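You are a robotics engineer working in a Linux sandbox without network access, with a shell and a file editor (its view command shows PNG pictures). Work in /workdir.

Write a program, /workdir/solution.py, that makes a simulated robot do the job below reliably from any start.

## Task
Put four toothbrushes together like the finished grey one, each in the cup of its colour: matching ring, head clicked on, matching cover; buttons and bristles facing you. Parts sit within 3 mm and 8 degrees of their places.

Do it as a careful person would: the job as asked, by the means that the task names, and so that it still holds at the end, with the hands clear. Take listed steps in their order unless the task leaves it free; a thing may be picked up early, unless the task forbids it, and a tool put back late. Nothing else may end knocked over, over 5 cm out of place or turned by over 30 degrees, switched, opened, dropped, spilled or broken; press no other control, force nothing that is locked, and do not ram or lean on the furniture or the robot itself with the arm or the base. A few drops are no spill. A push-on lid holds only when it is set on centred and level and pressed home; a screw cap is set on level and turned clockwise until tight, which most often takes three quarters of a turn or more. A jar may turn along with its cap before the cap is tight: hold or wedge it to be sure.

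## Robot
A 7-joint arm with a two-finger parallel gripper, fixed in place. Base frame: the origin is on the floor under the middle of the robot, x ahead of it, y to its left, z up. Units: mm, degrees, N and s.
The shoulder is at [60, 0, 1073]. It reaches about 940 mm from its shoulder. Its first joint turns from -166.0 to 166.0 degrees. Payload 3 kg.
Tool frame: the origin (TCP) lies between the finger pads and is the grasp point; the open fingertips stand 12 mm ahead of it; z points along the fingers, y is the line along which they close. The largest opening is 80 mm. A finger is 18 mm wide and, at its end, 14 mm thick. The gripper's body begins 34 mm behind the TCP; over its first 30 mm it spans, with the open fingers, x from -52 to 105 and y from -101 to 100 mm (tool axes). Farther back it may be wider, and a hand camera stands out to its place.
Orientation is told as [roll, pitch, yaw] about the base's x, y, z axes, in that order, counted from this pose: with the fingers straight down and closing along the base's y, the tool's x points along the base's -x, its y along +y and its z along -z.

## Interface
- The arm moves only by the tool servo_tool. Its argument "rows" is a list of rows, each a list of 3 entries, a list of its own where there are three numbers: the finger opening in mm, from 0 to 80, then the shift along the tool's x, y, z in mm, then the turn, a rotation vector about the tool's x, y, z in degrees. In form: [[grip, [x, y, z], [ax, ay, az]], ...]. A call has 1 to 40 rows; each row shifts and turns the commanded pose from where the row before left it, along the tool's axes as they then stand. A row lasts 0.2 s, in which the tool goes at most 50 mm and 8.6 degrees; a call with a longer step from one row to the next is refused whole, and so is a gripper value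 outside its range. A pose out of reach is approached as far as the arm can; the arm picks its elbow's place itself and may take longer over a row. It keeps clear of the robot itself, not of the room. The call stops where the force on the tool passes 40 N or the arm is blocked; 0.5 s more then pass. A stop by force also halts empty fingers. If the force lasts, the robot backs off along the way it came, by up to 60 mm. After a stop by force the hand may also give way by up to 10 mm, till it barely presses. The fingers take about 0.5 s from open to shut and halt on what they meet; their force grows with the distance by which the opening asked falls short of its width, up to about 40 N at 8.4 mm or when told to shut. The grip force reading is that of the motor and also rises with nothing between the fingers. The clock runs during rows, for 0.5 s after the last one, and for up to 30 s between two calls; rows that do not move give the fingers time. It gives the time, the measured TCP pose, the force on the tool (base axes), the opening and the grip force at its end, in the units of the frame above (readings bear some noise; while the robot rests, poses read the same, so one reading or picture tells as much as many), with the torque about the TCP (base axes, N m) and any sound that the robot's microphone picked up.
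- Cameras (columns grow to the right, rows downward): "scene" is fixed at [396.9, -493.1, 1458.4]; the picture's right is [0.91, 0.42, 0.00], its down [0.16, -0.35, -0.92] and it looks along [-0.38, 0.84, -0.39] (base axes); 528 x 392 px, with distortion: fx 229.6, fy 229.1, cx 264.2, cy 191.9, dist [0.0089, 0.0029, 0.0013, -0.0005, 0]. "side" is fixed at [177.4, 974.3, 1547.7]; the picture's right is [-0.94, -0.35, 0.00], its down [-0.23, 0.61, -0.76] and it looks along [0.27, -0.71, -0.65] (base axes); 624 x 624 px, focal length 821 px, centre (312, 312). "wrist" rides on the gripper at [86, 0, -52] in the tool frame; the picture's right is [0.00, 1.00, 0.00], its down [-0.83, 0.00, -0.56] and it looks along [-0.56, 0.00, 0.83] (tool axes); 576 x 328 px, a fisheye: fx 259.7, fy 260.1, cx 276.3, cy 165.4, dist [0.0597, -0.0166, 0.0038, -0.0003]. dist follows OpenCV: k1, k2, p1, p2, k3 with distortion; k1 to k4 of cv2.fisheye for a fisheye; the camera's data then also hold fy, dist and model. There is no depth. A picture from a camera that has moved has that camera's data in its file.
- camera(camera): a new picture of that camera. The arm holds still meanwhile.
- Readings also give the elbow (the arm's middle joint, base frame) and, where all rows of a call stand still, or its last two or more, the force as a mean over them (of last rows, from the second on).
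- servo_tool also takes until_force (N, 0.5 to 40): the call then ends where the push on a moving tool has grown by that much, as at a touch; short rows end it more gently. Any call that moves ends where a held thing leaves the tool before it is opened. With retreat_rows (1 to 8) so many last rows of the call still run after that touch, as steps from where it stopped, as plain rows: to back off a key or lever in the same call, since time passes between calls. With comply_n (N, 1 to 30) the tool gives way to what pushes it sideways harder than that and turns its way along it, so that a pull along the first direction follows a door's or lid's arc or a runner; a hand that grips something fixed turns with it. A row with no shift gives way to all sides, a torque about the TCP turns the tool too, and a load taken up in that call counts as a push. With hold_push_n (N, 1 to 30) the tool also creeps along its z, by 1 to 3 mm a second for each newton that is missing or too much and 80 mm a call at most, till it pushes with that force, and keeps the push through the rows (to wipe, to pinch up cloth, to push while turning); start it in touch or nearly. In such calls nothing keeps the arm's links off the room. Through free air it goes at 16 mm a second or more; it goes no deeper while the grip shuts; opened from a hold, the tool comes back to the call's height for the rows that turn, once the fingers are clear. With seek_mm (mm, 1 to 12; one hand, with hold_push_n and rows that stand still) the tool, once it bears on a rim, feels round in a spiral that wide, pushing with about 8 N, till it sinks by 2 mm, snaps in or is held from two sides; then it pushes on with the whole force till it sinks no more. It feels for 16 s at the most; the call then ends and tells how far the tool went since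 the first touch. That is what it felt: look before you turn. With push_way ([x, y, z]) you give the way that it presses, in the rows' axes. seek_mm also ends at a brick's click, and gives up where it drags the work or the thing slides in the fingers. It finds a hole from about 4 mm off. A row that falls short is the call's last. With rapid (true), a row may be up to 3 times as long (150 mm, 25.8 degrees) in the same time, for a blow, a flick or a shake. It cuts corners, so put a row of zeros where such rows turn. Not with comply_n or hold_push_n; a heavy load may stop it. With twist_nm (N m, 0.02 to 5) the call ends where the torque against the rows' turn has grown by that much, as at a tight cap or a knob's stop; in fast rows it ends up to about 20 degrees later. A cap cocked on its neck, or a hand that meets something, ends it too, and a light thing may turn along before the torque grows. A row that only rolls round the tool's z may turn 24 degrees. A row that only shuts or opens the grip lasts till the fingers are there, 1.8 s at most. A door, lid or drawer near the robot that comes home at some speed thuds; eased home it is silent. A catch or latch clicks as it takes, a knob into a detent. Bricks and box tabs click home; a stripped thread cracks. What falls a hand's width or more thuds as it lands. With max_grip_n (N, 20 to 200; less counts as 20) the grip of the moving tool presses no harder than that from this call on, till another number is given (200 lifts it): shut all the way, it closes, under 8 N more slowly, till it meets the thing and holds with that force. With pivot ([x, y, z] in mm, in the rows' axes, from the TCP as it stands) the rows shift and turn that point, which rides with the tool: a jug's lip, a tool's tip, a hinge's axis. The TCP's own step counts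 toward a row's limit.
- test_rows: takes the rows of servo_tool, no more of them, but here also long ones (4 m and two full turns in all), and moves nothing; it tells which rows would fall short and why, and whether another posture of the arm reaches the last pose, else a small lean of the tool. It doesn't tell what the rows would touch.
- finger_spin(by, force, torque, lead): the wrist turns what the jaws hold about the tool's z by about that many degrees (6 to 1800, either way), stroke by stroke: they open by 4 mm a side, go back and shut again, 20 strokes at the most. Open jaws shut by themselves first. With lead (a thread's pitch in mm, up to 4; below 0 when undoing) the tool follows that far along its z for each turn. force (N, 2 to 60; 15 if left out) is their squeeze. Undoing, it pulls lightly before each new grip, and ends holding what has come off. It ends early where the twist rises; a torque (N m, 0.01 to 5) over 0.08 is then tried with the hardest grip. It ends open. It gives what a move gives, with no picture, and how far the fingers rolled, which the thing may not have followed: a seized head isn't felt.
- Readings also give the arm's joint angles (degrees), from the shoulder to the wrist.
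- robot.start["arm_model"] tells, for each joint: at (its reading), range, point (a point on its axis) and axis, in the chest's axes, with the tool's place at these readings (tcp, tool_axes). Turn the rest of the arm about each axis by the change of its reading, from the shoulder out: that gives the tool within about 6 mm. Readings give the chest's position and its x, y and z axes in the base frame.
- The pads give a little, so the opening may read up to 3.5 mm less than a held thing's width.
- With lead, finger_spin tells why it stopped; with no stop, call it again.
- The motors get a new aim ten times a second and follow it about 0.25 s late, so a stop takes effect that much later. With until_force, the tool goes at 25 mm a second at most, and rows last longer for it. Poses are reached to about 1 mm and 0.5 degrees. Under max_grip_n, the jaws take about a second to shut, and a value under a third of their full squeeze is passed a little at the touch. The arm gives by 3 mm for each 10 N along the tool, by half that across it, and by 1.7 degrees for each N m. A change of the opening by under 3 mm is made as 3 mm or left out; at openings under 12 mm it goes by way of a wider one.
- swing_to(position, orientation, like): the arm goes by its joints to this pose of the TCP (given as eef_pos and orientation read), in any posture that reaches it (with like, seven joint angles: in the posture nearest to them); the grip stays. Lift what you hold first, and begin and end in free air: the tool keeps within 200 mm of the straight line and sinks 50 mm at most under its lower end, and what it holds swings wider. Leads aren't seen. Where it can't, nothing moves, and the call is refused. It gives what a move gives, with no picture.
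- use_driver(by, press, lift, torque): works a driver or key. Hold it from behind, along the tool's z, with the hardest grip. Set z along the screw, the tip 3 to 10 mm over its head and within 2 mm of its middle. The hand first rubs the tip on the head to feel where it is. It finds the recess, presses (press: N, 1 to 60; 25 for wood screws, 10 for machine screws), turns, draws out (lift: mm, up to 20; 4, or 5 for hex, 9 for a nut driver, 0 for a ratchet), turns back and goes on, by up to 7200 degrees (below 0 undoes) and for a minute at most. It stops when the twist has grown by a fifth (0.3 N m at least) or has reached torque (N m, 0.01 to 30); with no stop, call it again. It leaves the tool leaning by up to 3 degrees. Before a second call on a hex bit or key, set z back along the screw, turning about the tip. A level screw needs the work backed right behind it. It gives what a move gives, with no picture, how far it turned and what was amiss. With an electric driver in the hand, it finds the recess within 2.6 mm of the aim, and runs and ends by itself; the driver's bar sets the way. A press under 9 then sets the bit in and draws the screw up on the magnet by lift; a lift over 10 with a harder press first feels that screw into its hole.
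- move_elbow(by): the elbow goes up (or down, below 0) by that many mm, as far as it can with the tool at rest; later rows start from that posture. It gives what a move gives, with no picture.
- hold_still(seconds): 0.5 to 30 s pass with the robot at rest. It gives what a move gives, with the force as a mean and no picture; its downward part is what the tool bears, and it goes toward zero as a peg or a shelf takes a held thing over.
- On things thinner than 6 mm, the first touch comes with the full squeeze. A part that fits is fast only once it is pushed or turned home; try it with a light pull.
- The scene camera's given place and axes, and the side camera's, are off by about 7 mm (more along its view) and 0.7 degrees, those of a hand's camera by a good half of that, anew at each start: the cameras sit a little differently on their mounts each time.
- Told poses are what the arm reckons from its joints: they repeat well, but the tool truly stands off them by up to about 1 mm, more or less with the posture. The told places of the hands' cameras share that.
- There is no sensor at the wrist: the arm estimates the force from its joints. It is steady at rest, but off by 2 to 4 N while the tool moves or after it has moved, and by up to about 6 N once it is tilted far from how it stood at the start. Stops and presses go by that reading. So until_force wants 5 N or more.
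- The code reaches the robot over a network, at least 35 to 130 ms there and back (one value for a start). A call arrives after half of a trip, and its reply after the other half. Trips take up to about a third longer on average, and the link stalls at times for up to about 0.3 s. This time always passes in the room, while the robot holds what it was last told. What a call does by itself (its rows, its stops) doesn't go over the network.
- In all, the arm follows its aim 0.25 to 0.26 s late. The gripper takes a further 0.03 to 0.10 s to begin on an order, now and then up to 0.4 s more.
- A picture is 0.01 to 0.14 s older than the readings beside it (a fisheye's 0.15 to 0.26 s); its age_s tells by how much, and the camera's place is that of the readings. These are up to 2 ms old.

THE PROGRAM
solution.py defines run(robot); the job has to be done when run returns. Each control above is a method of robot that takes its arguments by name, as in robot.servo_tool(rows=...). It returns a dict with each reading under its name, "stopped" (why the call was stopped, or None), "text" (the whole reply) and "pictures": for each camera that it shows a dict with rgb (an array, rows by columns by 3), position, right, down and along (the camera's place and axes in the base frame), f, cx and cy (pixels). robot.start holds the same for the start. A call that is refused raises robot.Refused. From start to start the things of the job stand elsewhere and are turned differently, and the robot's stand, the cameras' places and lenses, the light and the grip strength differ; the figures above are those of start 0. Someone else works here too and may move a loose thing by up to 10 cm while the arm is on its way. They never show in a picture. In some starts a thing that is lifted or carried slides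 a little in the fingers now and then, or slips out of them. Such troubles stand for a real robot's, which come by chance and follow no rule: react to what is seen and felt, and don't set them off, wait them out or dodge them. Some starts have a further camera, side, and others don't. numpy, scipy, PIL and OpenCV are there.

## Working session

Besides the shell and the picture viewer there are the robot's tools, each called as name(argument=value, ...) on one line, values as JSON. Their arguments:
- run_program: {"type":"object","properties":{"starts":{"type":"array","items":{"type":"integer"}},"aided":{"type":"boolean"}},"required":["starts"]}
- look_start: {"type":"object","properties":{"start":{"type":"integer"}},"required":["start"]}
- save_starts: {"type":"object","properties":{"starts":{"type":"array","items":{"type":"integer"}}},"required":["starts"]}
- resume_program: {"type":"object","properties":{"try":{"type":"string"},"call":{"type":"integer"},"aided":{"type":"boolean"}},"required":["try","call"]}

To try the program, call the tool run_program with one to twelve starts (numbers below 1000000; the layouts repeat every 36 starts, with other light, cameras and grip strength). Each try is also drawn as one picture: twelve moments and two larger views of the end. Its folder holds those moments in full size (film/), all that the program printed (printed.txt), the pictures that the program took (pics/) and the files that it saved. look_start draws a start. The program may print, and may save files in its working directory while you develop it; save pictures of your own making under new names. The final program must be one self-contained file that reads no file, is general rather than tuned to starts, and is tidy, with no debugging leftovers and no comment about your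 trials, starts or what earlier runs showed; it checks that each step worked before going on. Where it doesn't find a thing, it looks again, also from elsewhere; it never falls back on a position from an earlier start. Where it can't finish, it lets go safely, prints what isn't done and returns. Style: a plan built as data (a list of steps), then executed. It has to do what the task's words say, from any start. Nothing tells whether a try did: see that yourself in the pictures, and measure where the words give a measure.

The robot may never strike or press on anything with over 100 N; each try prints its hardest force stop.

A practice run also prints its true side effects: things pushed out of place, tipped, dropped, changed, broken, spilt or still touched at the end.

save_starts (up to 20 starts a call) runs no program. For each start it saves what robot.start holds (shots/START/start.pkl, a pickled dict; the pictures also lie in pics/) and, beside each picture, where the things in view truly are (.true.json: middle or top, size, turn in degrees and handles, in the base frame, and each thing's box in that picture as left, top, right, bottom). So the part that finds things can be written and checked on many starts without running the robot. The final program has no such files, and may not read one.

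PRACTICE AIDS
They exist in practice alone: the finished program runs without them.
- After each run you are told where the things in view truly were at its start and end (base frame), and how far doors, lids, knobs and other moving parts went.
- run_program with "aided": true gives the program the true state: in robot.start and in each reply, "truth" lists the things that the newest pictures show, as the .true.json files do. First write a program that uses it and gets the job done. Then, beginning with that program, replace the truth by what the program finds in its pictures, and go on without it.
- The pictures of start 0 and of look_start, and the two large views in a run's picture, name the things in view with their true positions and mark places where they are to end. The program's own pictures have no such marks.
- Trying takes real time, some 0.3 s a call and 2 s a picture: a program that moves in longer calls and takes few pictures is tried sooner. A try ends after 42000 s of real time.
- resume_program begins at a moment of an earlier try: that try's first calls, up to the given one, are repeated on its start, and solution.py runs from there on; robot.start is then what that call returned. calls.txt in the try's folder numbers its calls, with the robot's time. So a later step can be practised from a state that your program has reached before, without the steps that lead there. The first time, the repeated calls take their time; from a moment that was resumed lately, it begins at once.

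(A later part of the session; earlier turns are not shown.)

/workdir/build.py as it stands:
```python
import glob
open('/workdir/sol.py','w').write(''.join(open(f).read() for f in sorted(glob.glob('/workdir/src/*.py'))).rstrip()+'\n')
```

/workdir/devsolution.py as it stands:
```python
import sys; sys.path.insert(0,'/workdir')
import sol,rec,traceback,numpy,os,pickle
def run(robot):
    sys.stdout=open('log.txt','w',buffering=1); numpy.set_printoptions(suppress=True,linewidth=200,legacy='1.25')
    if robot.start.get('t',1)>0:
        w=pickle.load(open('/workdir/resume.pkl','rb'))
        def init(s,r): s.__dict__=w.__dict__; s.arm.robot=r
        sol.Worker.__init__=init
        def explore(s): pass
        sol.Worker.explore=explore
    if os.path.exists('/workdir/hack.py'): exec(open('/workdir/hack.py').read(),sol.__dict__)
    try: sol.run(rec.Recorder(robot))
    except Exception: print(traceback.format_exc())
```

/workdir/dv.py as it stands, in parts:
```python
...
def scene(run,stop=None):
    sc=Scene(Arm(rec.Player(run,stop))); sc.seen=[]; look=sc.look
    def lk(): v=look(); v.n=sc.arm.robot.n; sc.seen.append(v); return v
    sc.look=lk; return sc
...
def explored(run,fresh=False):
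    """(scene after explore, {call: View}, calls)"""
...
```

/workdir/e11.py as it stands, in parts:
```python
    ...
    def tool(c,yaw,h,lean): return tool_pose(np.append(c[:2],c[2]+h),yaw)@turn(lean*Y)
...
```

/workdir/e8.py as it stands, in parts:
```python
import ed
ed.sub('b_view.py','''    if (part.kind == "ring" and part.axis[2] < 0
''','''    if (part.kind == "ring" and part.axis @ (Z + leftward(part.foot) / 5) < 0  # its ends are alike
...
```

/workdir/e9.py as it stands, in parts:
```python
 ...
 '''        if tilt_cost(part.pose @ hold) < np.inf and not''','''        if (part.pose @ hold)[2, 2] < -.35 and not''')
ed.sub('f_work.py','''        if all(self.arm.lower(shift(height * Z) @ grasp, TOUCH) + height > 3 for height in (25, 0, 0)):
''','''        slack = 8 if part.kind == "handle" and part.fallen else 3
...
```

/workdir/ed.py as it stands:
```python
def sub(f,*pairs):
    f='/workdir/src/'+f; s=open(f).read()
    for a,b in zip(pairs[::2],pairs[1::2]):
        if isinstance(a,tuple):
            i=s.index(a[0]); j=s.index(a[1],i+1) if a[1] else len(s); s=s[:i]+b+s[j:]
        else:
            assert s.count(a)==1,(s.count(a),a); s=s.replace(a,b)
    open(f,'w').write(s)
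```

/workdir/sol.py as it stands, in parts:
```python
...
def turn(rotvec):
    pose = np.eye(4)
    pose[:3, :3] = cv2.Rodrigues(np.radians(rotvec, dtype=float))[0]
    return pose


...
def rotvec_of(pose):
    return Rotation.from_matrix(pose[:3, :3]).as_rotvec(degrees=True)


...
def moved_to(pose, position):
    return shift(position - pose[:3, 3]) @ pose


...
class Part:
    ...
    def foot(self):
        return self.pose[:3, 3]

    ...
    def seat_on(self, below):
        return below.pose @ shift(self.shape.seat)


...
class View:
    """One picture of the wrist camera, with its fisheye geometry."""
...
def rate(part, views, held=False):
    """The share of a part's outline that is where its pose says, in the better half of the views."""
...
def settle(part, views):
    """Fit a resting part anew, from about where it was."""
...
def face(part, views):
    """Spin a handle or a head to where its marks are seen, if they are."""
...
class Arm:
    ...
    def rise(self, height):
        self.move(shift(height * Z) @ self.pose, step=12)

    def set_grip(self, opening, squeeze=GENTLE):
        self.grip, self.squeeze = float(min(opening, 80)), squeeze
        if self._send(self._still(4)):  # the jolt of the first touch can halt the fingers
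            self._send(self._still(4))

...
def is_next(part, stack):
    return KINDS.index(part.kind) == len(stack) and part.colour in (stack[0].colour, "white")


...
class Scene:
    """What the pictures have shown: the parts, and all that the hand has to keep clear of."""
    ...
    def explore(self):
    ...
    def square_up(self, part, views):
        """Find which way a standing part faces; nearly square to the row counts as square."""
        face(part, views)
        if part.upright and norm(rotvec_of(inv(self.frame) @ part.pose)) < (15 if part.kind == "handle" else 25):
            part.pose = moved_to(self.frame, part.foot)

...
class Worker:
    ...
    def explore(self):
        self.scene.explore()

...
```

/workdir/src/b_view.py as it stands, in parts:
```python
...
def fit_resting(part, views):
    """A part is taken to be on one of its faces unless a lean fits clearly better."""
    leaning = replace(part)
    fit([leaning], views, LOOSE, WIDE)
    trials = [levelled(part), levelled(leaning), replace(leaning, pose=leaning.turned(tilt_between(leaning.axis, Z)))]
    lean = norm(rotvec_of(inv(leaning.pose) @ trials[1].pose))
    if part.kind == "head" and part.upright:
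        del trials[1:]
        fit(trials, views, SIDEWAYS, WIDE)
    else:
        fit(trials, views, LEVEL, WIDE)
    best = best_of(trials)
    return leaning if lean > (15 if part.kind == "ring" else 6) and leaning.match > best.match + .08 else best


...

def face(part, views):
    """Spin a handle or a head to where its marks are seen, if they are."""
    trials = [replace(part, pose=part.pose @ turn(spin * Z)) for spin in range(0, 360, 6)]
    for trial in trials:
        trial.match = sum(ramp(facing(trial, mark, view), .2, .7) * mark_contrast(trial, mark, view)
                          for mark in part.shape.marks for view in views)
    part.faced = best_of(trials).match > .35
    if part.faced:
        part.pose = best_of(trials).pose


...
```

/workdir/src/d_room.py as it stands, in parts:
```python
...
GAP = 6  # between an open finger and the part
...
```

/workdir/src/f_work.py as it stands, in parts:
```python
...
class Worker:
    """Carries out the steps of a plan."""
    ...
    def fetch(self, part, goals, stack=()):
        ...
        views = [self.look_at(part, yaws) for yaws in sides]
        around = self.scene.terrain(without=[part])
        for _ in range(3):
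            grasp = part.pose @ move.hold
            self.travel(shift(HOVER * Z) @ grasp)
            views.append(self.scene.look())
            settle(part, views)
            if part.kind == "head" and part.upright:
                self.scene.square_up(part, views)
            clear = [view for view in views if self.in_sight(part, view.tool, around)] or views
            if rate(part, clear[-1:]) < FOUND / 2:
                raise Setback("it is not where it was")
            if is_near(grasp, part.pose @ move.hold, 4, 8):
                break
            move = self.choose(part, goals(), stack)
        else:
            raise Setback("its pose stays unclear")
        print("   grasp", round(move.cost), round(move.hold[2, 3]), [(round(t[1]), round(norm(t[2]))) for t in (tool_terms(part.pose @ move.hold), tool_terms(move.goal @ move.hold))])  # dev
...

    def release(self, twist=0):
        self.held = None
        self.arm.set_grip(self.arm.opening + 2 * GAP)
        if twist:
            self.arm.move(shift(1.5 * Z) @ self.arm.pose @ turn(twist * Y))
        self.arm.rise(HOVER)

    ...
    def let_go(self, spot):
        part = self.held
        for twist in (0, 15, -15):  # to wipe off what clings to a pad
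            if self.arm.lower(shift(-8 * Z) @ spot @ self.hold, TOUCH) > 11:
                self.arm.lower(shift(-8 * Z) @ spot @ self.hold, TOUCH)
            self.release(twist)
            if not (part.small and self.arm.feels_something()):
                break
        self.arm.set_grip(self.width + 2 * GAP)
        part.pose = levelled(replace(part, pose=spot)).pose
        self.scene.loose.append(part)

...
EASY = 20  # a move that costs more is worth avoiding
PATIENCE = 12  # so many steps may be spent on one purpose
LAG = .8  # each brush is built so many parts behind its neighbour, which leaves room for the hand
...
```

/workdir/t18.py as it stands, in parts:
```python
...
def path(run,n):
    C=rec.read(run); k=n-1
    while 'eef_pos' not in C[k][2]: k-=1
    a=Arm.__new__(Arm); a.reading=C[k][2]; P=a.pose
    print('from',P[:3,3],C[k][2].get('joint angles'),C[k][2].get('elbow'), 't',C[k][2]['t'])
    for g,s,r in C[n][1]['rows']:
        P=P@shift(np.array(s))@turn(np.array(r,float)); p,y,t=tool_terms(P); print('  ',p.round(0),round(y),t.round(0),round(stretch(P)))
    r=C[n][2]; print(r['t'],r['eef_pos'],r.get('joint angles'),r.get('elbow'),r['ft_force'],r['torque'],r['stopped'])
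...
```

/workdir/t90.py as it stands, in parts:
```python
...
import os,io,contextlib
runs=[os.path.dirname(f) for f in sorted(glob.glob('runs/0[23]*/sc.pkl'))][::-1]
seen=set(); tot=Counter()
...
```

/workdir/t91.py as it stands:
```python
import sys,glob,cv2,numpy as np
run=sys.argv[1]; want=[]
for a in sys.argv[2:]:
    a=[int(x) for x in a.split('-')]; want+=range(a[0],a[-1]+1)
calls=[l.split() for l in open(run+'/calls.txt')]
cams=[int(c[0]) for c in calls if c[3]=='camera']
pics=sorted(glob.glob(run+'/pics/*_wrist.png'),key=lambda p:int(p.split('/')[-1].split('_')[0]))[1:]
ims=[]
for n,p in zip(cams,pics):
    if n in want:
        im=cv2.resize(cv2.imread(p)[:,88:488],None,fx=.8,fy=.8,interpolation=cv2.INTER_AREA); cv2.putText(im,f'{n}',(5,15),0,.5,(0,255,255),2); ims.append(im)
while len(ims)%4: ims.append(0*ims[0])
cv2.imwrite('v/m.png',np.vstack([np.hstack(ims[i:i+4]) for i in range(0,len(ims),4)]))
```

View /workdir/v/m.png

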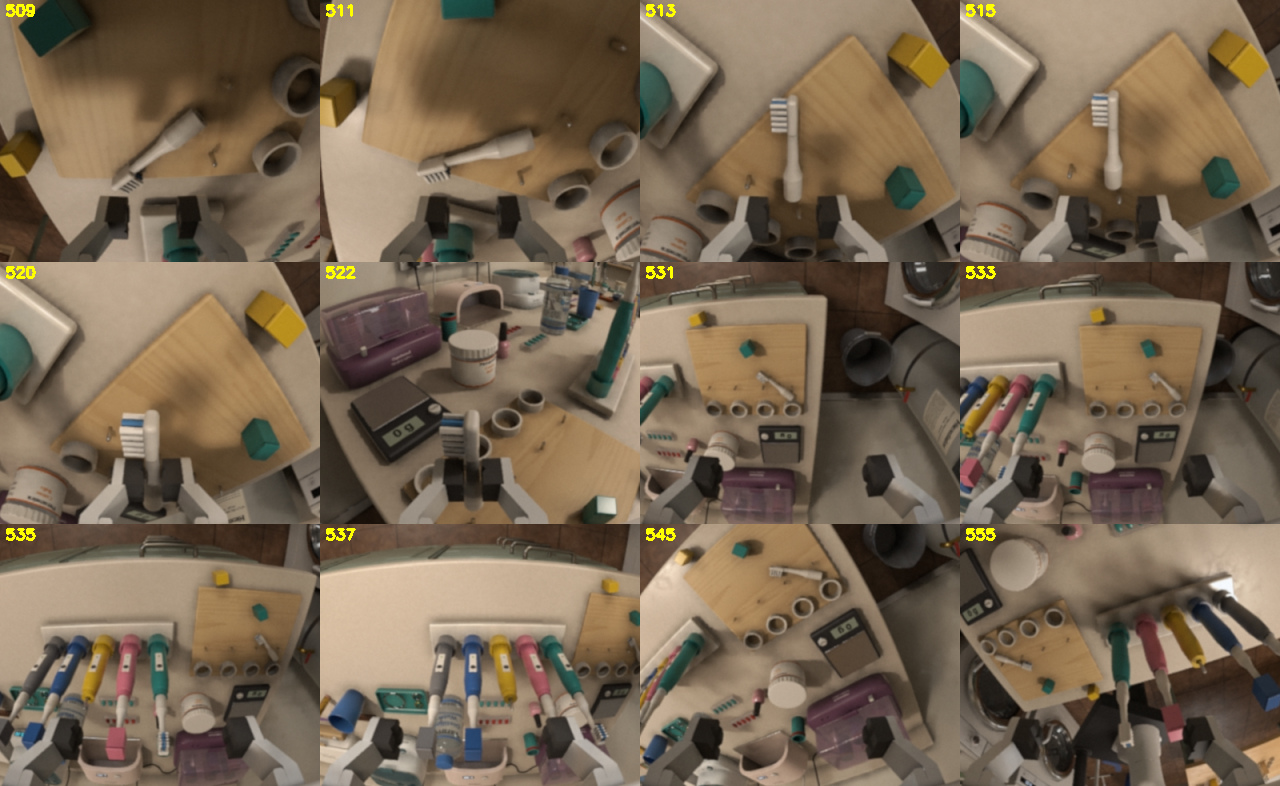

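```bash
cd /workdir && python t91.py runs/057_start3081 560-570 612-640 648 660 && sed -n 515,531p runs/057_start3081/calls.txt | tr '\n' ';'; echo; sed -n 618,636p runs/057_start3081/calls.txt | tr '\n' ';'
```

```text
515 947.8 s camera;516 950.3 s servo_tool;517 952.7 s servo_tool;518 954.2 s servo_tool;519 956.6 s servo_tool;520 956.6 s camera;521 962.7 s servo_tool;522 962.7 s camera;523 965.5 s servo_tool;524 967.7 s servo_tool;525 969.0 s servo_tool;526 970.4 s servo_tool;527 972.5 s servo_tool;528 973.9 s servo_tool;529 977.9 s servo_tool;530 982.5 s servo_tool;531 982.5 s camera;
618 1127.1 s camera;619 1129.7 s servo_tool;620 1132.0 s servo_tool;621 1133.5 s servo_tool;622 1135.9 s servo_tool;623 1136.0 s camera;624 1140.4 s servo_tool;625 1140.4 s camera;626 1143.2 s servo_tool;627 1145.4 s servo_tool;628 1146.5 s servo_tool;629 1148.0 s servo_tool;630 1150.1 s servo_tool;631 1151.5 s servo_tool;632 1154.9 s servo_tool;633 1158.1 s servo_tool;634 1158.1 s camera;635 1160.1 s servo_tool;636 1160.1 s camera;
```

View /workdir/v/m.png

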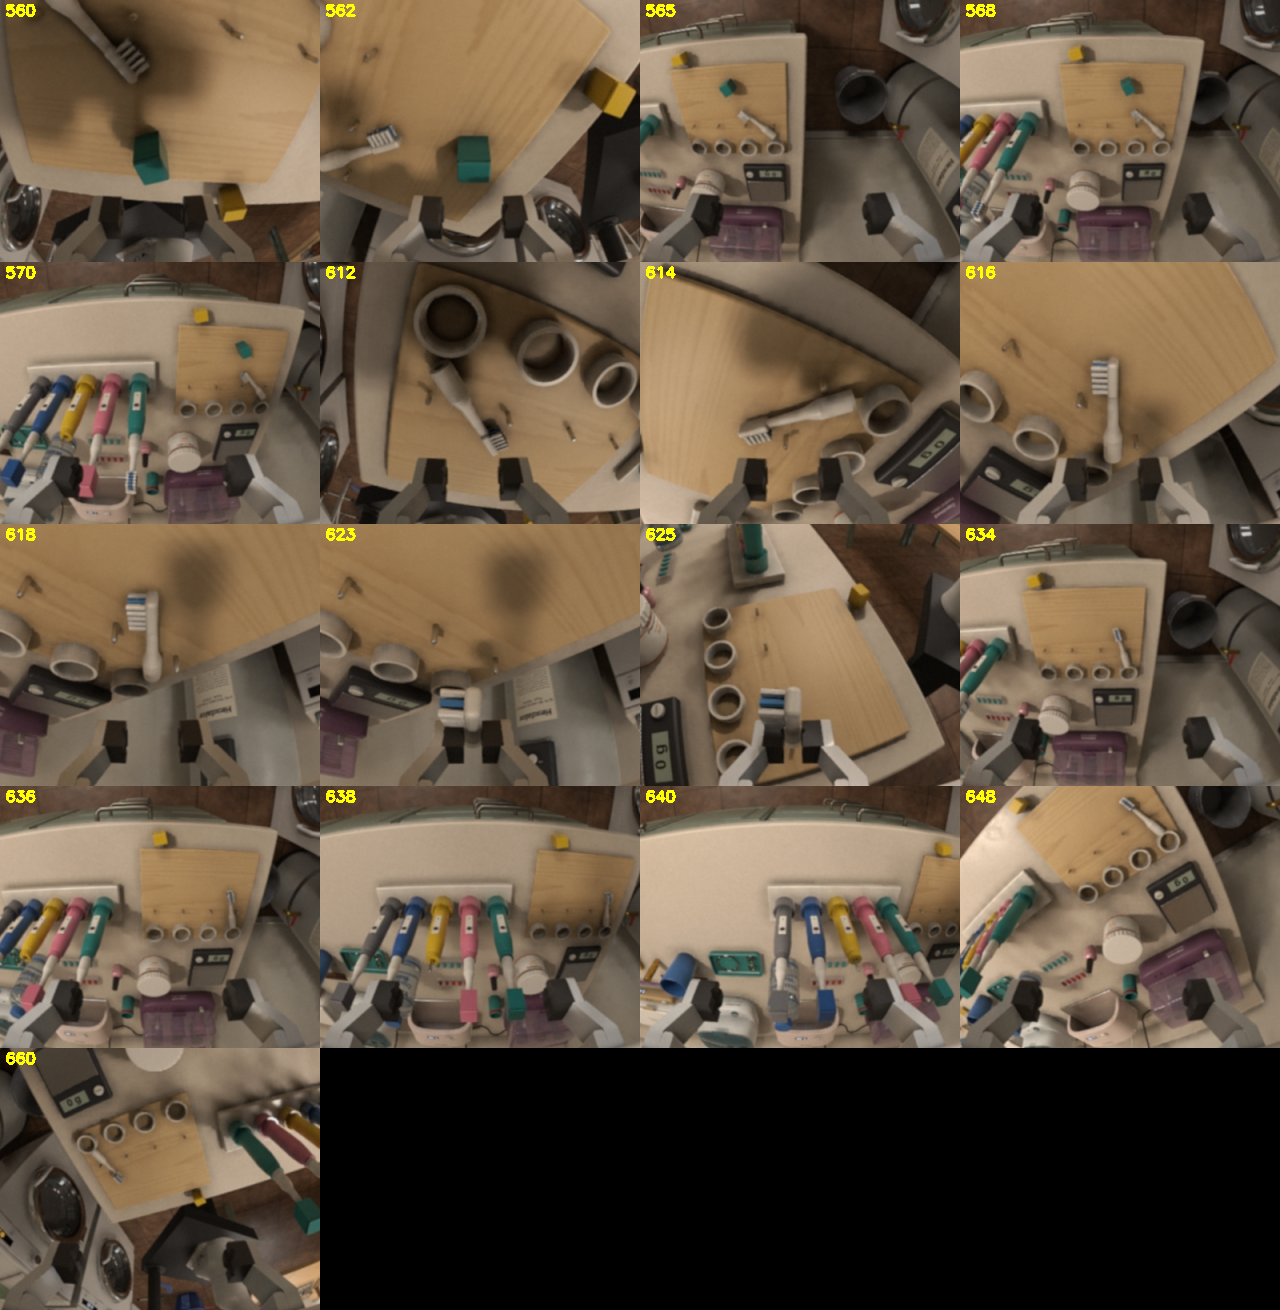

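```bash
cd /workdir && cat > solution.py <<'E'
import sys,pickle,cv2,numpy as np
sys.path.insert(0,'/workdir')
import sol
def run(robot):
    sys.stdout=open('/workdir/exp.txt','w',buffering=1)
    arm=sol.Arm(robot); ims=[]
    for k in range(6):
        c=robot.camera(camera='wrist'); ims.append(c['pictures']['wrist']['rgb'][:,150:400,::-1])
        print(k*10,round(arm.opening,1),[(t['centre'],t['yaw'],t['tilt']) for t in c['truth'] if 'centre' in t and 'head' in t['name'] and t['centre'][2]<1000])
        arm.rise(10)
    cv2.imwrite('/workdir/v/peek.png',np.hstack(ims))
E
python t91.py runs/057_start3086 93-100 110-126 
```

```text
(no output)
```

resume_program(try="057_start3081", call=526, aided=true)

```text
start 3081: the program ran to its end; ended at 979 s after 12 calls; force stops 0; side effects: none; picture: runs/059_start3081/film.png
truly, at the start (base frame, mm): toothbrush handle middle [432.0, 470.0, 950.0], turned -45.0 degrees; marker ring middle [195.0, 424.0, 864.0], turned -2.0 degrees; bristle cover middle [310.0, 399.0, 882.0], turned -18.0 degrees; toothbrush handle middle [392.0, 510.0, 950.0], turned -45.0 degrees; marker ring middle [465.0, 214.0, 864.0], turned -166.0 degrees; bristle cover middle [335.0, 593.0, 877.0], turned -163.0 degrees; toothbrush handle middle [353.0, 550.0, 950.0], turned -45.0 degrees; marker ring middle [385.0, 264.0, 864.0], turned -15.0 degrees; bristle cover middle [329.0, 299.0, 874.0], turned 58.0 degrees; toothbrush handle middle [471.0, 431.0, 950.0], turned -45.0 degrees; marker ring middle [261.0, 356.0, 864.0], turned -165.0 degrees; bristle cover middle [212.0, 467.0, 874.0], turned -166.0 degrees; brush head middle [314.0, 511.0, 910.0], turned -45.0 degrees; brush head middle [354.0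, 471.0, 910.0], turned -45.0 degrees; brush head middle [393.0, 432.0, 910.0], turned -45.0 degrees; brush head middle [433.0, 392.0, 910.0], turned -45.0 degrees
truly, at the end (base frame, mm): toothbrush handle middle [491.0, 315.0, 958.0], turned -44.0 degrees; marker ring middle [491.0, 314.0, 1015.0], turned 58.0 degrees; bristle cover middle [309.0, 399.0, 882.0], turned -18.0 degrees; toothbrush handle middle [527.0, 280.0, 958.0], turned -45.0 degrees; marker ring middle [528.0, 280.0, 1015.0], turned -136.0 degrees; bristle cover middle [524.0, 277.0, 1092.0], turned -45.0 degrees; toothbrush handle middle [563.0, 245.0, 958.0], turned -45.0 degrees; marker ring middle [562.0, 245.0, 1015.0], turned -63.0 degrees; bristle cover middle [329.0, 299.0, 874.0], turned 58.0 degrees; toothbrush handle middle [598.0, 209.0, 958.0], turned -45.0 degrees; marker ring middle [598.0, 209.0, 1015.0], turned -134.0 degrees; bristle cover middle [595.0, 207.0, 1092.0], turned 134.0 degrees; brush head middle [337.0, 485.0, 877.0], turned -159.0 degrees; brush head middle [489.0, 313.0, 1062.0], turned -45.0 degrees; brush head middle [526.0, 278.0, 1062.0], turned -45.0 degrees; brush head middle [596.0, 208.0, 1062.0], turned -45.0 degrees
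```

```bash
cd /workdir && cat exp.txt; cp clean.py solution.py
```

```text
0 21.3 [([315.0, 516.0, 910.0], 176.0, 2)]
10 21.3 [([315.0, 516.0, 911.0], 176.0, 1)]
20 21.3 [([315.0, 516.0, 921.0], 176.0, 1)]
30 21.3 [([322.0, 519.0, 911.0], 176.0, 18)]
40 21.3 [([337.0, 485.0, 877.0], -159.0, 91)]
50 21.3 [([337.0, 485.0, 877.0], -159.0, 91)]
```

View /workdir/v/m.png

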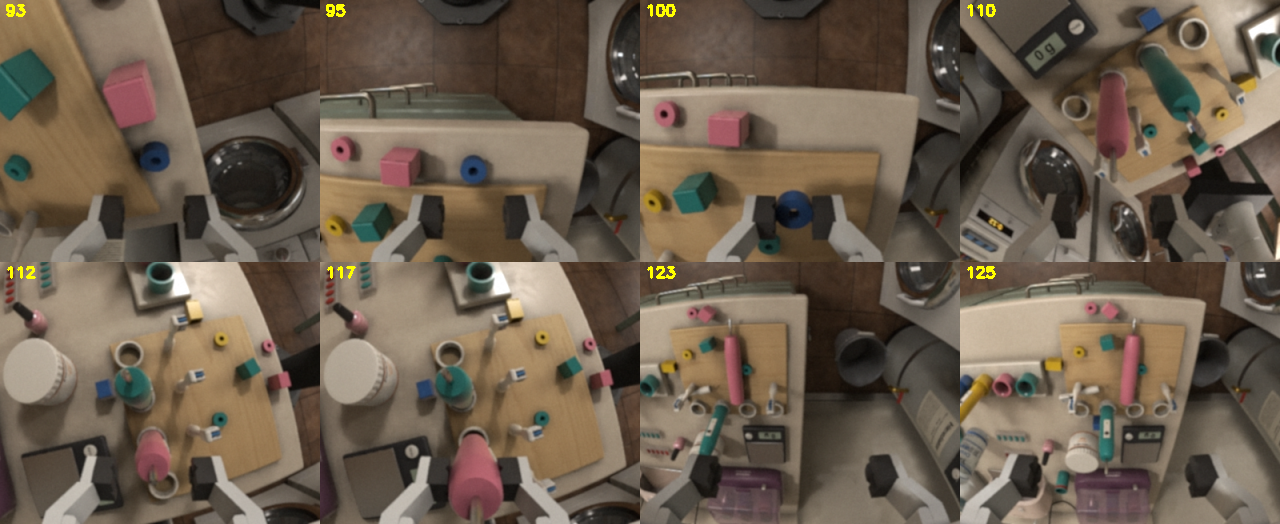

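```bash
cd /workdir && cat > solution.py <<'E'
import sys
def run(robot):
    sys.stdout=open('/workdir/exp.txt','w',buffering=1)
    r=robot.start
    print([r.get(k) for k in ('t','eef_pos','orientation','ft_force','gripper_width','stopped','heard')])
    print([(t['name'],t['centre'],t['yaw'],t['tilt']) for t in r['truth'] if 'centre' in t and ('head' in t['name'] or 'handle' in t['name'])])
    robot.hold_still(seconds=2)
    c=robot.camera(camera='wrist')
    print([(t['name'],t['centre'],t['yaw'],t['tilt']) for t in c['truth'] if 'centre' in t and ('head' in t['name'] or 'handle' in t['name'])])
E
sed -n 112,124p runs/057_start3086/calls.txt | tr '\n' ';'; python t91.py runs/057_start3086 562-570 678-685 714-720 770-777 806-812 
```

```text
112 228.1 s camera;113 230.7 s servo_tool;114 233.1 s servo_tool;115 234.6 s servo_tool;116 237.0 s servo_tool;117 237.0 s camera;118 238.8 s servo_tool;119 240.2 s servo_tool;120 241.7 s servo_tool;121 244.6 s servo_tool;122 247.7 s servo_tool;123 247.8 s camera;124 249.7 s servo_tool;
```

resume_program(try="057_start3086", call=118, aided=true)

```text
start 3086: the program ran to its end; ended at 241 s after 2 calls; force stops 0; side effects: tb head pink on the floor; picture: runs/060_start3086/film.png
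truly, at the start (base frame, mm): toothbrush handle middle [538.0, 506.0, 950.0], turned -45.0 degrees; marker ring middle [436.0, 479.0, 872.0], turned 68.0 degrees; bristle cover middle [717.0, 377.0, 874.0], turned 97.0 degrees; toothbrush handle middle [499.0, 545.0, 950.0], turned -45.0 degrees; marker ring middle [415.0, 345.0, 864.0], turned -82.0 degrees; bristle cover middle [382.0, 389.0, 874.0], turned -138.0 degrees; toothbrush handle middle [459.0, 585.0, 950.0], turned -45.0 degrees; marker ring middle [484.0, 383.0, 872.0], turned -148.0 degrees; bristle cover middle [536.0, 365.0, 870.0], turned 41.0 degrees; toothbrush handle middle [578.0, 466.0, 950.0], turned -45.0 degrees; marker ring middle [349.0, 429.0, 864.0], turned 86.0 degrees; bristle cover middle [581.0, 519.0, 874.0], turned -135.0 degrees; brush head middle [420.0, 546.0, 910.0], turned -45.0 degrees; brush head middle [460.0, 507.0, 910.0], turned -45.0 degrees; brush head middle [500.0, 467.0, 910.0], turned -45.0 degrees; brush head middle [539.0, 427.0, 910.0], turned -45.0 degrees
truly, at the end (base frame, mm): toothbrush handle middle [538.0, 506.0, 950.0], turned -45.0 degrees; marker ring middle [429.0, 486.0, 872.0], turned 66.0 degrees; bristle cover middle [435.0, 403.0, 882.0], turned 60.0 degrees; toothbrush handle middle [434.0, 461.0, 880.0], turned -47.0 degrees; marker ring middle [415.0, 345.0, 864.0], turned -82.0 degrees; bristle cover middle [395.0, 369.0, 874.0], turned -178.0 degrees; toothbrush handle middle [668.0, 279.0, 958.0], turned -45.0 degrees; marker ring middle [484.0, 383.0, 872.0], turned -148.0 degrees; bristle cover middle [536.0, 365.0, 870.0], turned 41.0 degrees; toothbrush handle middle [704.0, 245.0, 958.0], turned -45.0 degrees; marker ring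 middle [704.0, 244.0, 1015.0], turned 119.0 degrees; bristle cover middle [581.0, 519.0, 874.0], turned -135.0 degrees; brush head middle [420.0, 546.0, 910.0], turned -45.0 degrees; brush head middle [439.0, 772.0, 7.0], turned -23.0 degrees; brush head middle [552.0, 441.0, 874.0], turned 44.0 degrees; brush head middle [539.0, 427.0, 910.0], turned -42.0 degrees
```

```bash
cd /workdir && cat exp.txt; cp clean.py solution.py
```

```text
[238.8, [472.8, 520.8, 1091.1], [-0.3, 40.2, 119.4], [0.0, -3.3, -2.2], 0.0, 'stopped in row 6: the held thing left the tool; the commanded pose is now the measured one', None]
[('toothbrush handle', [538.0, 506.0, 950.0], -45.0, 0), ('toothbrush handle', [438.0, 456.0, 881.0], -47.0, 92), ('toothbrush handle', [668.0, 279.0, 958.0], -45.0, 0), ('toothbrush handle', [704.0, 245.0, 958.0], -45.0, 0), ('brush head', [420.0, 546.0, 910.0], -45.0, 0), ('brush head', [280.0, 615.0, 740.0], -88.0, 102), ('brush head', [551.0, 451.0, 887.0], 78.0, 71), ('brush head', [539.0, 427.0, 910.0], -45.0, 0)]
[('toothbrush handle', [538.0, 506.0, 950.0], -45.0, 0), ('toothbrush handle', [434.0, 461.0, 880.0], -47.0, 91), ('toothbrush handle', [668.0, 279.0, 958.0], -45.0, 0), ('toothbrush handle', [704.0, 245.0, 958.0], -45.0, 0), ('brush head', [420.0, 546.0, 910.0], -45.0, 0), ('brush head', [439.0, 772.0, 7.0], -23.0, 91), ('brush head', [552.0, 441.0, 874.0], 44.0, 91), ('brush head', [539.0, 427.0, 910.0], -42.0, 0)]
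```

View /workdir/v/m.png

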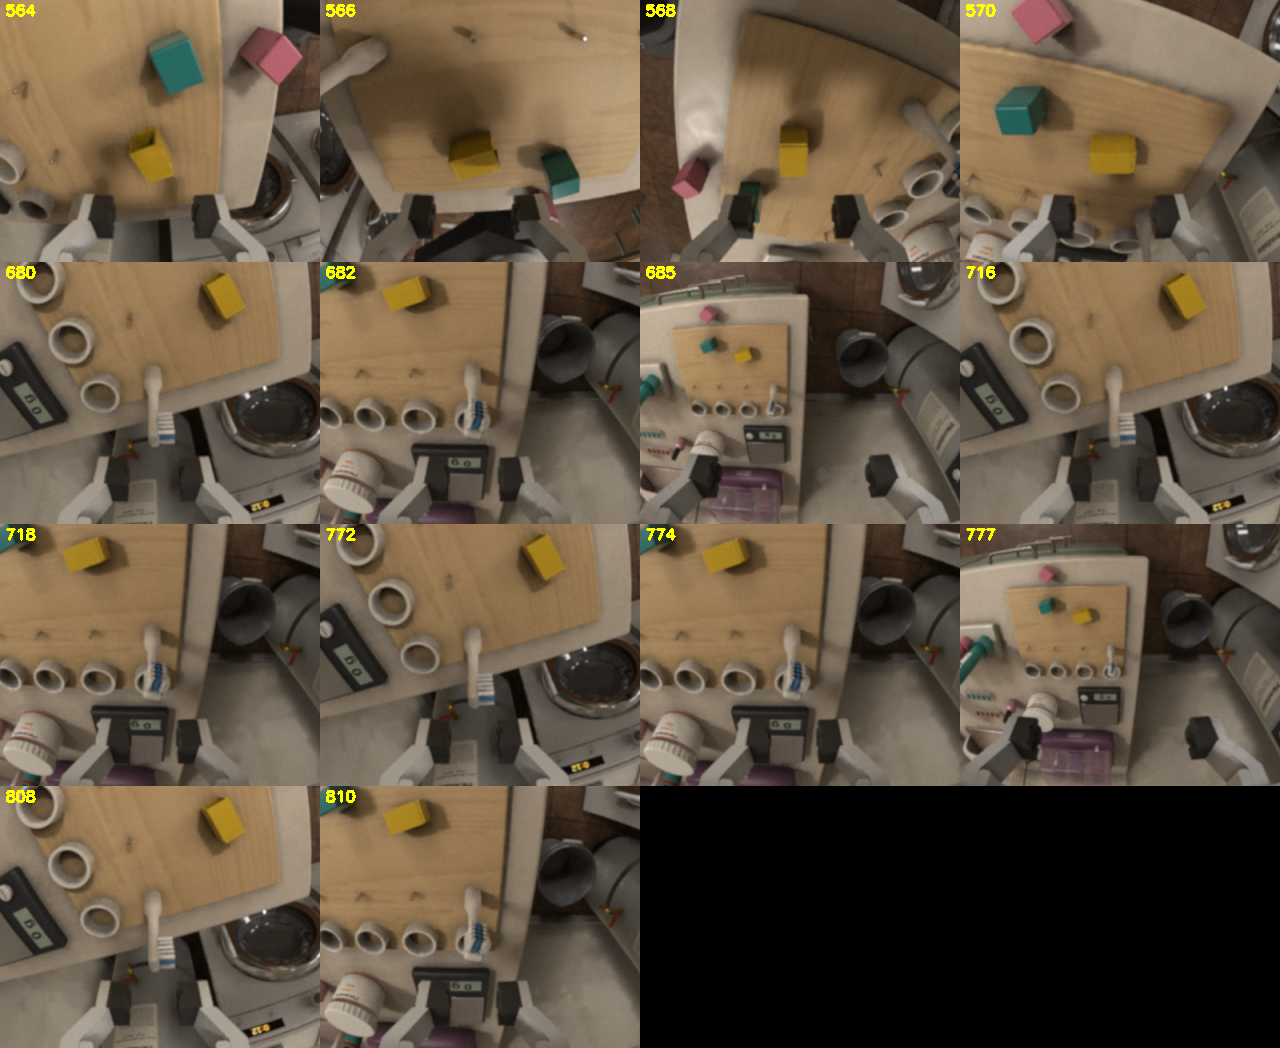

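```bash
cd /workdir && cat > pp.py <<'E'
"""rebuild a scene from the pictures of a clean run"""
from dv import *
import json,os
def pictures(run):
    calls=[l.split() for l in open(run+'/calls.txt')]
    cams=[int(c[0]) for c in calls if c[3]=='camera']
    pics=sorted(glob.glob(run+'/pics/*_wrist.png'),key=lambda p:int(p.split('/')[-1].split('_')[0]))[1:]
    return dict(zip(cams,pics))
def load(p):
    d=json.load(open(p[:-3]+'json')); d['rgb']=cv2.imread(p)[...,::-1].copy(); return d
class Fake:
    def __init__(s,run):
        s.start=pickle.load(open('shots/%s/start.pkl'%run.split('start')[1],'rb')); s.P=iter(pictures(run).values()); s.n=0
    def camera(s,camera): return dict(pictures=dict(wrist=load(next(s.P))))
def rebuilt(run):
    f=run+'/sc.pkl'
    if not os.path.exists(f):
        arm=Arm(Fake(run)); arm.move=lambda *a,**k:None; arm.unwind=arm.keep_elbow_up=lambda:None
        sc=Scene(arm); sc.explore(); [v._tints.clear() for v in sc.first_sight[0]]; sc.arm=None; pickle.dump(sc,open(f,'wb'))
    sc=pickle.load(open(f,'rb')); P=pictures(run)
    return sc,(lambda n,w=80: View(load(P[n]),w,sc.camera)),P
E
cat > t92.py <<'E'
from pp import *
for run,near,sets in (('runs/057_start3081',(393,432),[(276,278),(312,314)]),('runs/057_start3081',(314,511),[(467,469)]),('runs/057_start3081',(433,392),[(130,132)]),('runs/057_start3086',(420,546),[(680,682),(716,718),(772,774),(808,810)])):
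    sc,V,P=rebuilt(run)
    h=min((p for p in sc.loose if p.kind=='head'),key=lambda p:norm(p.foot[:2]-near))
    for s in sets:
        vs=[V(n,24.5) for n in s]; p=replace(h)
        settle(p,vs); a=(p.foot-h.foot).round(1),round(p.match,2),p.upright
        r0=rate(p,vs[-1:])
        face(p,vs); sp=rotvec_of(inv(sc.frame)@p.pose)[2]
        r1=rate(p,vs[-1:])
        settle(p,vs); face(p,vs)
        print(s,a,'square rate %.2f'%r0,'spin %.0f rate %.2f'%(sp,r1),'again',(p.foot-h.foot).round(1),'spin %.0f rate %.2f'%(rotvec_of(inv(sc.frame)@p.pose)[2],rate(p,vs[-1:])))
        print('    ',[(k,round(rate(replace(h,pose=moved_to(h.pose,p.foot)@turn(k*Z)),vs[-1:]),2)) for k in range(-36,37,6)])
E
python t92.py 2>&1 | grep -v Deprec
```

```text
(276, 278) (array([-1.7,  2.1,  0. ]), 0.48, True) square rate 0.19 spin -6 rate 0.30 again [-1.5  1.6  0. ] spin -12 rate 0.57
     [(-36, 0.35), (-30, 0.35), (-24, 0.36), (-18, 0.4), (-12, 0.57), (-6, 0.51), (0, 0.4), (6, 0.4), (12, 0.36), (18, 0.35), (24, 0.35), (30, 0.34), (36, 0.35)]
(312, 314) (array([-1.7,  2. ,  0. ]), 0.45, True) square rate 0.18 spin -6 rate 0.28 again [-1.5  1.6  0. ] spin -6 rate 0.47
     [(-36, 0.32), (-30, 0.31), (-24, 0.31), (-18, 0.34), (-12, 0.51), (-6, 0.47), (0, 0.36), (6, 0.33), (12, 0.31), (18, 0.31), (24, 0.33), (30, 0.31), (36, 0.3)]
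(467, 469) (array([-0.6,  0.9,  0. ]), 0.77, True) square rate 0.70 spin -0 rate 0.70 again [-0.6  0.9  0. ] spin 0 rate 0.70
     [(-36, 0.41), (-30, 0.42), (-24, 0.41), (-18, 0.43), (-12, 0.47), (-6, 0.5), (0, 0.7), (6, 0.54), (12, 0.49), (18, 0.47), (24, 0.44), (30, 0.43), (36, 0.42)]
(130, 132) (array([-0.4,  0.5,  0. ]), 0.76, True) square rate 0.62 spin -0 rate 0.62 again [-0.4  0.5  0. ] spin -0 rate 0.61
     [(-36, 0.34), (-30, 0.33), (-24, 0.35), (-18, 0.35), (-12, 0.38), (-6, 0.42), (0, 0.61), (6, 0.48), (12, 0.39), (18, 0.37), (24, 0.37), (30, 0.35), (36, 0.34)]
(680, 682) (array([1. , 2.5, 0. ]), 0.4, True) square rate 0.16 spin -6 rate 0.28 again [1.2 2.2 0. ] spin -12 rate 0.40
     [(-36, 0.19), (-30, 0.21), (-24, 0.17), (-18, 0.26), (-12, 0.39), (-6, 0.35), (0, 0.28), (6, 0.21), (12, 0.23), (18, 0.18), (24, 0.19), (30, 0.2), (36, 0.17)]
(716, 718) (array([0.8, 2.4, 0. ]), 0.42, True) square rate 0.14 spin -6 rate 0.30 again [1.  2.1 0. ] spin -12 rate 0.40
     [(-36, 0.11), (-30, 0.13), (-24, 0.12), (-18, 0.19), (-12, 0.4), (-6, 0.27), (0, 0.22), (6, 0.15), (12, 0.16), (18, 0.17), (24, 0.11), (30, 0.14), (36, 0.12)]
(772, 774) (array([1.3, 2.6, 0. ]), 0.4, True) square rate 0.15 spin -6 rate 0.29 again [1.6 2.2 0. ] spin -12 rate 0.46
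     [(-36, 0.17), (-30, 0.17), (-24, 0.16), (-18, 0.3), (-12, 0.46), (-6, 0.31), (0, 0.26), (6, 0.22), (12, 0.22), (18, 0.18), (24, 0.18), (30, 0.17), (36, 0.15)]
(808, 810) (array([1.1, 2.6, 0. ]), 0.41, True) square rate 0.14 spin -6 rate 0.29 again [1.3 2.2 0. ] spin -12 rate 0.51
     [(-36, 0.2), (-30, 0.22), (-24, 0.2), (-18, 0.37), (-12, 0.51), (-6, 0.31), (0, 0.25), (6, 0.24), (12, 0.25), (18, 0.23), (24, 0.21), (30, 0.21), (36, 0.2)]
```

```bash
cd /workdir && python - <<'E'
import ed
ed.sub('b_view.py','''        del trials[1:]
''','''        trials = [replace(part, pose=trials[0].pose @ turn(spin * Z)) for spin in (0, -12, 12, -24, 24)]
''')
ed.sub('f_work.py','''                self.scene.square_up(part, views)
''','''                face(part, views)
''')
E
cat > t93.py <<'E'
from pp import *
for run,near,sets in (('runs/057_start3081',(393,432),[(276,278),(312,314)]),('runs/057_start3086',(420,546),[(680,682),(716,718),(772,774),(808,810)])):
    sc,V,P=rebuilt(run)
    h=min((p for p in sc.loose if p.kind=='head'),key=lambda p:norm(p.foot[:2]-near))
    for s in sets:
        vs=[V(n,24.5) for n in s]; p=replace(h)
        settle(p,vs); face(p,vs)
        print(s,(p.foot-h.foot).round(1),'spin %.0f rate %.2f'%(rotvec_of(inv(sc.frame)@p.pose)[2],rate(p,vs[-1:])))
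runs=[os.path.dirname(f) for f in sorted(glob.glob('runs/0[23]*/sc.pkl'))][::-1][:36]
for run in runs:
    try: sc,V,C=explored(run)
    except Exception as e: continue
    ns=sorted(V); out=[]
    for h in [p for p in sc.loose if p.kind=='head']:
        for a,b in zip(ns,ns[1:]):
            d=V[b].tool[:3,3]-h.foot
            if norm(d[:2])<4 and 112<d[2]<132 and V[b].opening>20:
                vs=[V[a],V[b]]; p=replace(h); settle(p,vs); s1=rotvec_of(inv(sc.frame)@p.pose)[2]; face(p,vs)
                out.append('%3.0f %3.0f %.2f'%(s1,rotvec_of(inv(sc.frame)@p.pose)[2],rate(p,vs[-1:]))); break
    print(run[5:],' | '.join(out),flush=True)
E
timeout 570 python t93.py 2>&1 | grep -v -e Deprec -e pickle
```

```text
(276, 278) [-1.2  1.2  0. ] spin -12 rate 0.61
(312, 314) [-1.1  1.2  0. ] spin -12 rate 0.57
(680, 682) [1.6 1.6 0. ] spin -12 rate 0.67
(716, 718) [1.4 1.6 0. ] spin -12 rate 0.63
(772, 774) [2.  1.7 0. ] spin -12 rate 0.64
(808, 810) [1.7 1.7 0. ] spin -12 rate 0.63
029_start125  -0  -0 0.61 |  -0  -0 0.65 |   0   0 0.92 |  -0  -0 0.88
029_start112   0   0 0.61 |  -0  -0 0.66 |   0   0 0.88 |  -0  -0 0.90
029_start110  -0  -0 0.61 |  -0  -0 0.91 |   0   0 0.61 |  -0  -0 0.60
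027_start3   0   0 0.59 |  -0  -0 0.65 |   0   0 0.64 |  -0  -0 0.68
027_start18   0   0 0.66 |   0   0 0.84 |   0   0 0.56 | -12 -12 0.62
025_start24   0   0 0.67 |  -0  -0 0.69 |  -0  -0 0.65 |   0   0 0.82
024_start49   0   0 0.64 |  -0  -0 0.62 |  -0  -0 0.70 |  -0  -0 0.67
024_start21  -0  -0 0.91 |  -0  -0 0.89 |   0   0 0.50 |   0   0 0.64
024_start20   0   0 0.57 |  -0  -0 0.64 |  -0  -0 0.64 |  -0  -0 0.84
024_start18   0   0 0.59 |  -0  -0 0.60 |   0   0 0.92 |   0   0 0.66
024_start14  -0  -0 0.68 |  -0  -0 0.65 |  -0  -0 0.68 |   0   0 0.70
024_start12   0   0 0.87 |   0   0 0.65 |   0   0 0.91 |  -0  -0 0.87
023_start42   0   0 0.67 |  -0  -0 0.70 |  -0  -0 0.71 |  -0  -0 0.72
023_start41   0   0 0.87 |   0   0 0.67 |   0   0 0.91 |   0   0 0.79
023_start4   0   0 0.81 |   0   0 0.61 |   0   0 0.86 |  -0  -0 0.77
```

```bash
cd /workdir && python - <<'E'
import ed
ed.sub('f_work.py','''    def release(self, twist=0):
        self.held = None
        self.arm.set_grip(self.arm.opening + 2 * GAP)
''','''    def release(self, twist=0, girth=0):
        self.held = None
        self.arm.set_grip(max(self.arm.opening, girth) + 2 * GAP)
''','''        part = self.held
        for twist in''','''        part = self.held
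        girth = 24 if part.kind == "head" else 0  # the rising fingers have to pass its bristles, wherever they point
        for twist in''','''            self.release(twist)
''','''            self.release(twist, girth)
''','''        self.arm.set_grip(self.width + 2 * GAP)
        part.pose = levelled''','''        self.arm.set_grip(max(self.width, girth) + 2 * GAP)
        part.pose = levelled''','PATIENCE = 12','PATIENCE = 18')
E
cat > t94.py <<'E'
from pp import *
run=sys.argv[1]; levels=dict(zip(('blue','yellow','pink','teal'),map(int,sys.argv[2])))
sc,V,P=rebuilt(run)
for c,n in levels.items():
    st=sc.stacks[c]
    for k in range(n):
        p=min((p for p in sc.loose if is_next(p,st)),key=lambda p:norm(p.foot-st[0].foot)); sc.loose.remove(p); p.pose=p.seat_on(st[-1]); st.append(p)
w=Worker(Fake(run)); w.scene=sc; sc.arm=w.arm; w.arm.robot=None; w.arm.reading=None
pickle.dump(w,open('resume.pkl','wb')); print([str(p) for p in sc.loose])
E
python t94.py runs/057_start3081 4243 2>&1 | tail -1
sed -i 's/def init(s,r): s.__dict__=w.__dict__; s.arm.robot=r$/def init(s,r): s.__dict__=w.__dict__; s.arm.robot=r; s.arm.reading=s.arm.reading or r.start/' devsolution.py; grep -n "def init" devsolution.py; cp devsolution.py solution.py
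```

```text
['yellow cover', 'teal cover', 'white head']
7:        def init(s,r): s.__dict__=w.__dict__; s.arm.robot=r; s.arm.reading=s.arm.reading or r.start
```

resume_program(try="057_start3081", call=479, aided=true)

```text
start 3081: the program ran to its end; ended at 1169 s after 157 calls; force stops 0; side effects: none; picture: runs/061_start3081/film.png
truly, at the start (base frame, mm): toothbrush handle middle [432.0, 470.0, 950.0], turned -45.0 degrees; marker ring middle [195.0, 424.0, 864.0], turned -2.0 degrees; bristle cover middle [310.0, 399.0, 882.0], turned -18.0 degrees; toothbrush handle middle [392.0, 510.0, 950.0], turned -45.0 degrees; marker ring middle [465.0, 214.0, 864.0], turned -166.0 degrees; bristle cover middle [335.0, 593.0, 877.0], turned -163.0 degrees; toothbrush handle middle [353.0, 550.0, 950.0], turned -45.0 degrees; marker ring middle [385.0, 264.0, 864.0], turned -15.0 degrees; bristle cover middle [329.0, 299.0, 874.0], turned 58.0 degrees; toothbrush handle middle [471.0, 431.0, 950.0], turned -45.0 degrees; marker ring middle [261.0, 356.0, 864.0], turned -165.0 degrees; bristle cover middle [212.0, 467.0, 874.0], turned -166.0 degrees; brush head middle [314.0, 511.0, 910.0], turned -45.0 degrees; brush head middle [354.0, 471.0, 910.0], turned -45.0 degrees; brush head middle [393.0, 432.0, 910.0], turned -45.0 degrees; brush head middle [433.0, 392.0, 910.0], turned -45.0 degrees
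truly, at the end (base frame, mm): toothbrush handle middle [491.0, 315.0, 958.0], turned -44.0 degrees; marker ring middle [491.0, 314.0, 1015.0], turned 58.0 degrees; bristle cover middle [489.0, 312.0, 1092.0], turned -45.0 degrees; toothbrush handle middle [527.0, 280.0, 958.0], turned -45.0 degrees; marker ring middle [528.0, 280.0, 1015.0], turned -136.0 degrees; bristle cover middle [524.0, 277.0, 1092.0], turned -45.0 degrees; toothbrush handle middle [562.0, 244.0, 958.0], turned -45.0 degrees; marker ring middle [562.0, 245.0, 1015.0], turned -63.0 degrees; bristle cover middle [559.0, 240.0, 1092.0], turned 135.0 degrees; toothbrush handle middle [598.0, 209.0, 958.0], turned -45.0 degrees; marker ring middle [598.0, 209.0, 1015.0], turned -134.0 degrees; bristle cover middle [595.0, 207.0, 1092.0], turned 134.0 degrees; brush head middle [560.0, 242.0, 1062.0], turned -45.0 degrees; brush head middle [489.0, 313.0, 1062.0], turned -45.0 degrees; brush head middle [526.0, 278.0, 1062.0], turned -45.0 degrees; brush head middle [596.0, 208.0, 1062.0], turned -45.0 degrees
```

```bash
cd /workdir && cat $(ls -d runs/* | tail -1)/log.txt | tr '\n' ';' | tr -s ' '
```

```text
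;explore 0;yhe:8 yco:10 tco:7 ;square yellow 0; track 0.86 [-0.1 0.2 0. ]; spin -0.2;fit_on white head yellow 2;SETBACK 7 fit on white head - it is not where it was;Setback in fit on white head - it is not where it was;;put_back 7;;review 7; lost ['white head'];yhe:28@0 ;set_aside white head 36; grasp 92 46 [(90, 5), (180, 85)]; w 9.3; short -0.1;review 58; lost [];yhe:32 yco:10 tco:7 ;square yellow 87; track 0.82 [ 0.2 -0.1 0. ]; spin 1.1;fit_on white head yellow 89; grasp 32 70 [(-6, 0), (135, 0)]; w 15.0; track 0.0 [0. 0. 0.]; short 6.6; short 6.5; push 20 snap; seen 0.49 [-0.1 -1.7 0.1] [ 0. -0. -0.];fit_on yellow cover yellow 108; grasp 10 23 [(58, 0), (135, 0)]; w 20.7; short 24.5; short 24.5; short 24.3; short 24.3; short 3.0; twist 0.98 [4.8 0. 0.8]; seen 0.46 [-0. -0.4 -0.1] [ 0. -0. -4.];fit_on teal cover teal 131; grasp 7 16 [(162, 0), (135, 0)]; w 20.7; short 3.4; twist 1.0 [ 1.2 -0. -0.5]; seen 0.96 [-0.1 -0.5 0.2] [ 0. 0. -1.];;inspect blue 148; seen 0.99 [-0.2 0.1 0.9] [ 0. -0. -1.];;inspect yellow 150; seen 0.97 [ 0.5 0. -1.8] [0. 0. 1.];;inspect pink 152; seen 0.88 [-0.2 0. 0.7] [ 0. -0. 0.];;inspect teal 154; seen 1.0 [0. 0.1 0.4] [ 0. -0. 0.];;withdraw 156;
```

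```bash
cd /workdir && cp clean.py solution.py; awk '{printf "%s", ($4=="camera"? " c" $1 " ": ($4=="test_rows"? " T" $1 " ":"."))}' runs/057_start3086/calls.txt | sed -E 's/( c[0-9]+ \.){6,}/ [survey] /g' | tr -s ' ' | fold -w 220 | tail -n +3
```

```text
 . c258 ...... c265 T266 . c268 . c270 .... c275 . c277 .... c282 T283 . c285 . c287 . c289 . c291 .... c296 . c298 ...... [survey] c331 T332 . c334 . c336 .... c341 . c343 .... c348 . c350 T351 . c353 . c355 .... c360 .
 c362 ...... c369 T370 . c372 . c374 .... c379 ... c383 ... c387 ......... c397 T398 . c400 . c402 .... c407 . c409 .... c414 T415 . c417 . c419 . c421 . c423 .... c428 . c430 ... c434 ........... [survey] c472 T473 . c4
75 .. c478 . c480 . c482 .... c487 . c489 ..... T495 . c497 . c499 . c501 . c503 .... c508 ..... [survey] c540 T541 . c543 . c545 . c547 . c549 .... c554 . c556 ..... T562 . c564 . c566 . c568 . c570 .... c575 . c577 ...
 c581 ........................................................... c641 ....... [survey] c677 T678 . c680 . c682 .. [survey] c713 T714 . c716 . c718 .. [survey] c749 T750 ........ c759 T760 ........ c769 T770 . c772 . c77
4 .. [survey] c805 T806 . c808 . c810 .. [survey] c839 T840 . c842 . c844 . c846 . c848 .... c853 . c855 ..... T861 . c863 . c865 . c867 . c869 .... c874 . c876 ..... T882 . c884 . c886 .... c891 . c893 .... c898 . c900 
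T901 . c903 . c905 .. [survey] c936 T937 . c939 . c941 .... c946 . c948 ...... c955 T956 . c958 . c960 .... c965 . c967 ... c971 ........................................................... c1031 ....... [survey] c1065 T1
066 . c1068 . c1070 .... c1075 . c1077 .... c1082 .. [survey] . [survey] . [survey] . [survey] 
```

```bash
cd /workdir && python t91.py runs/057_start3086 369 379-397 575-581 641 955 965-971 1031 1077 1082
```

```text
(no output)
```

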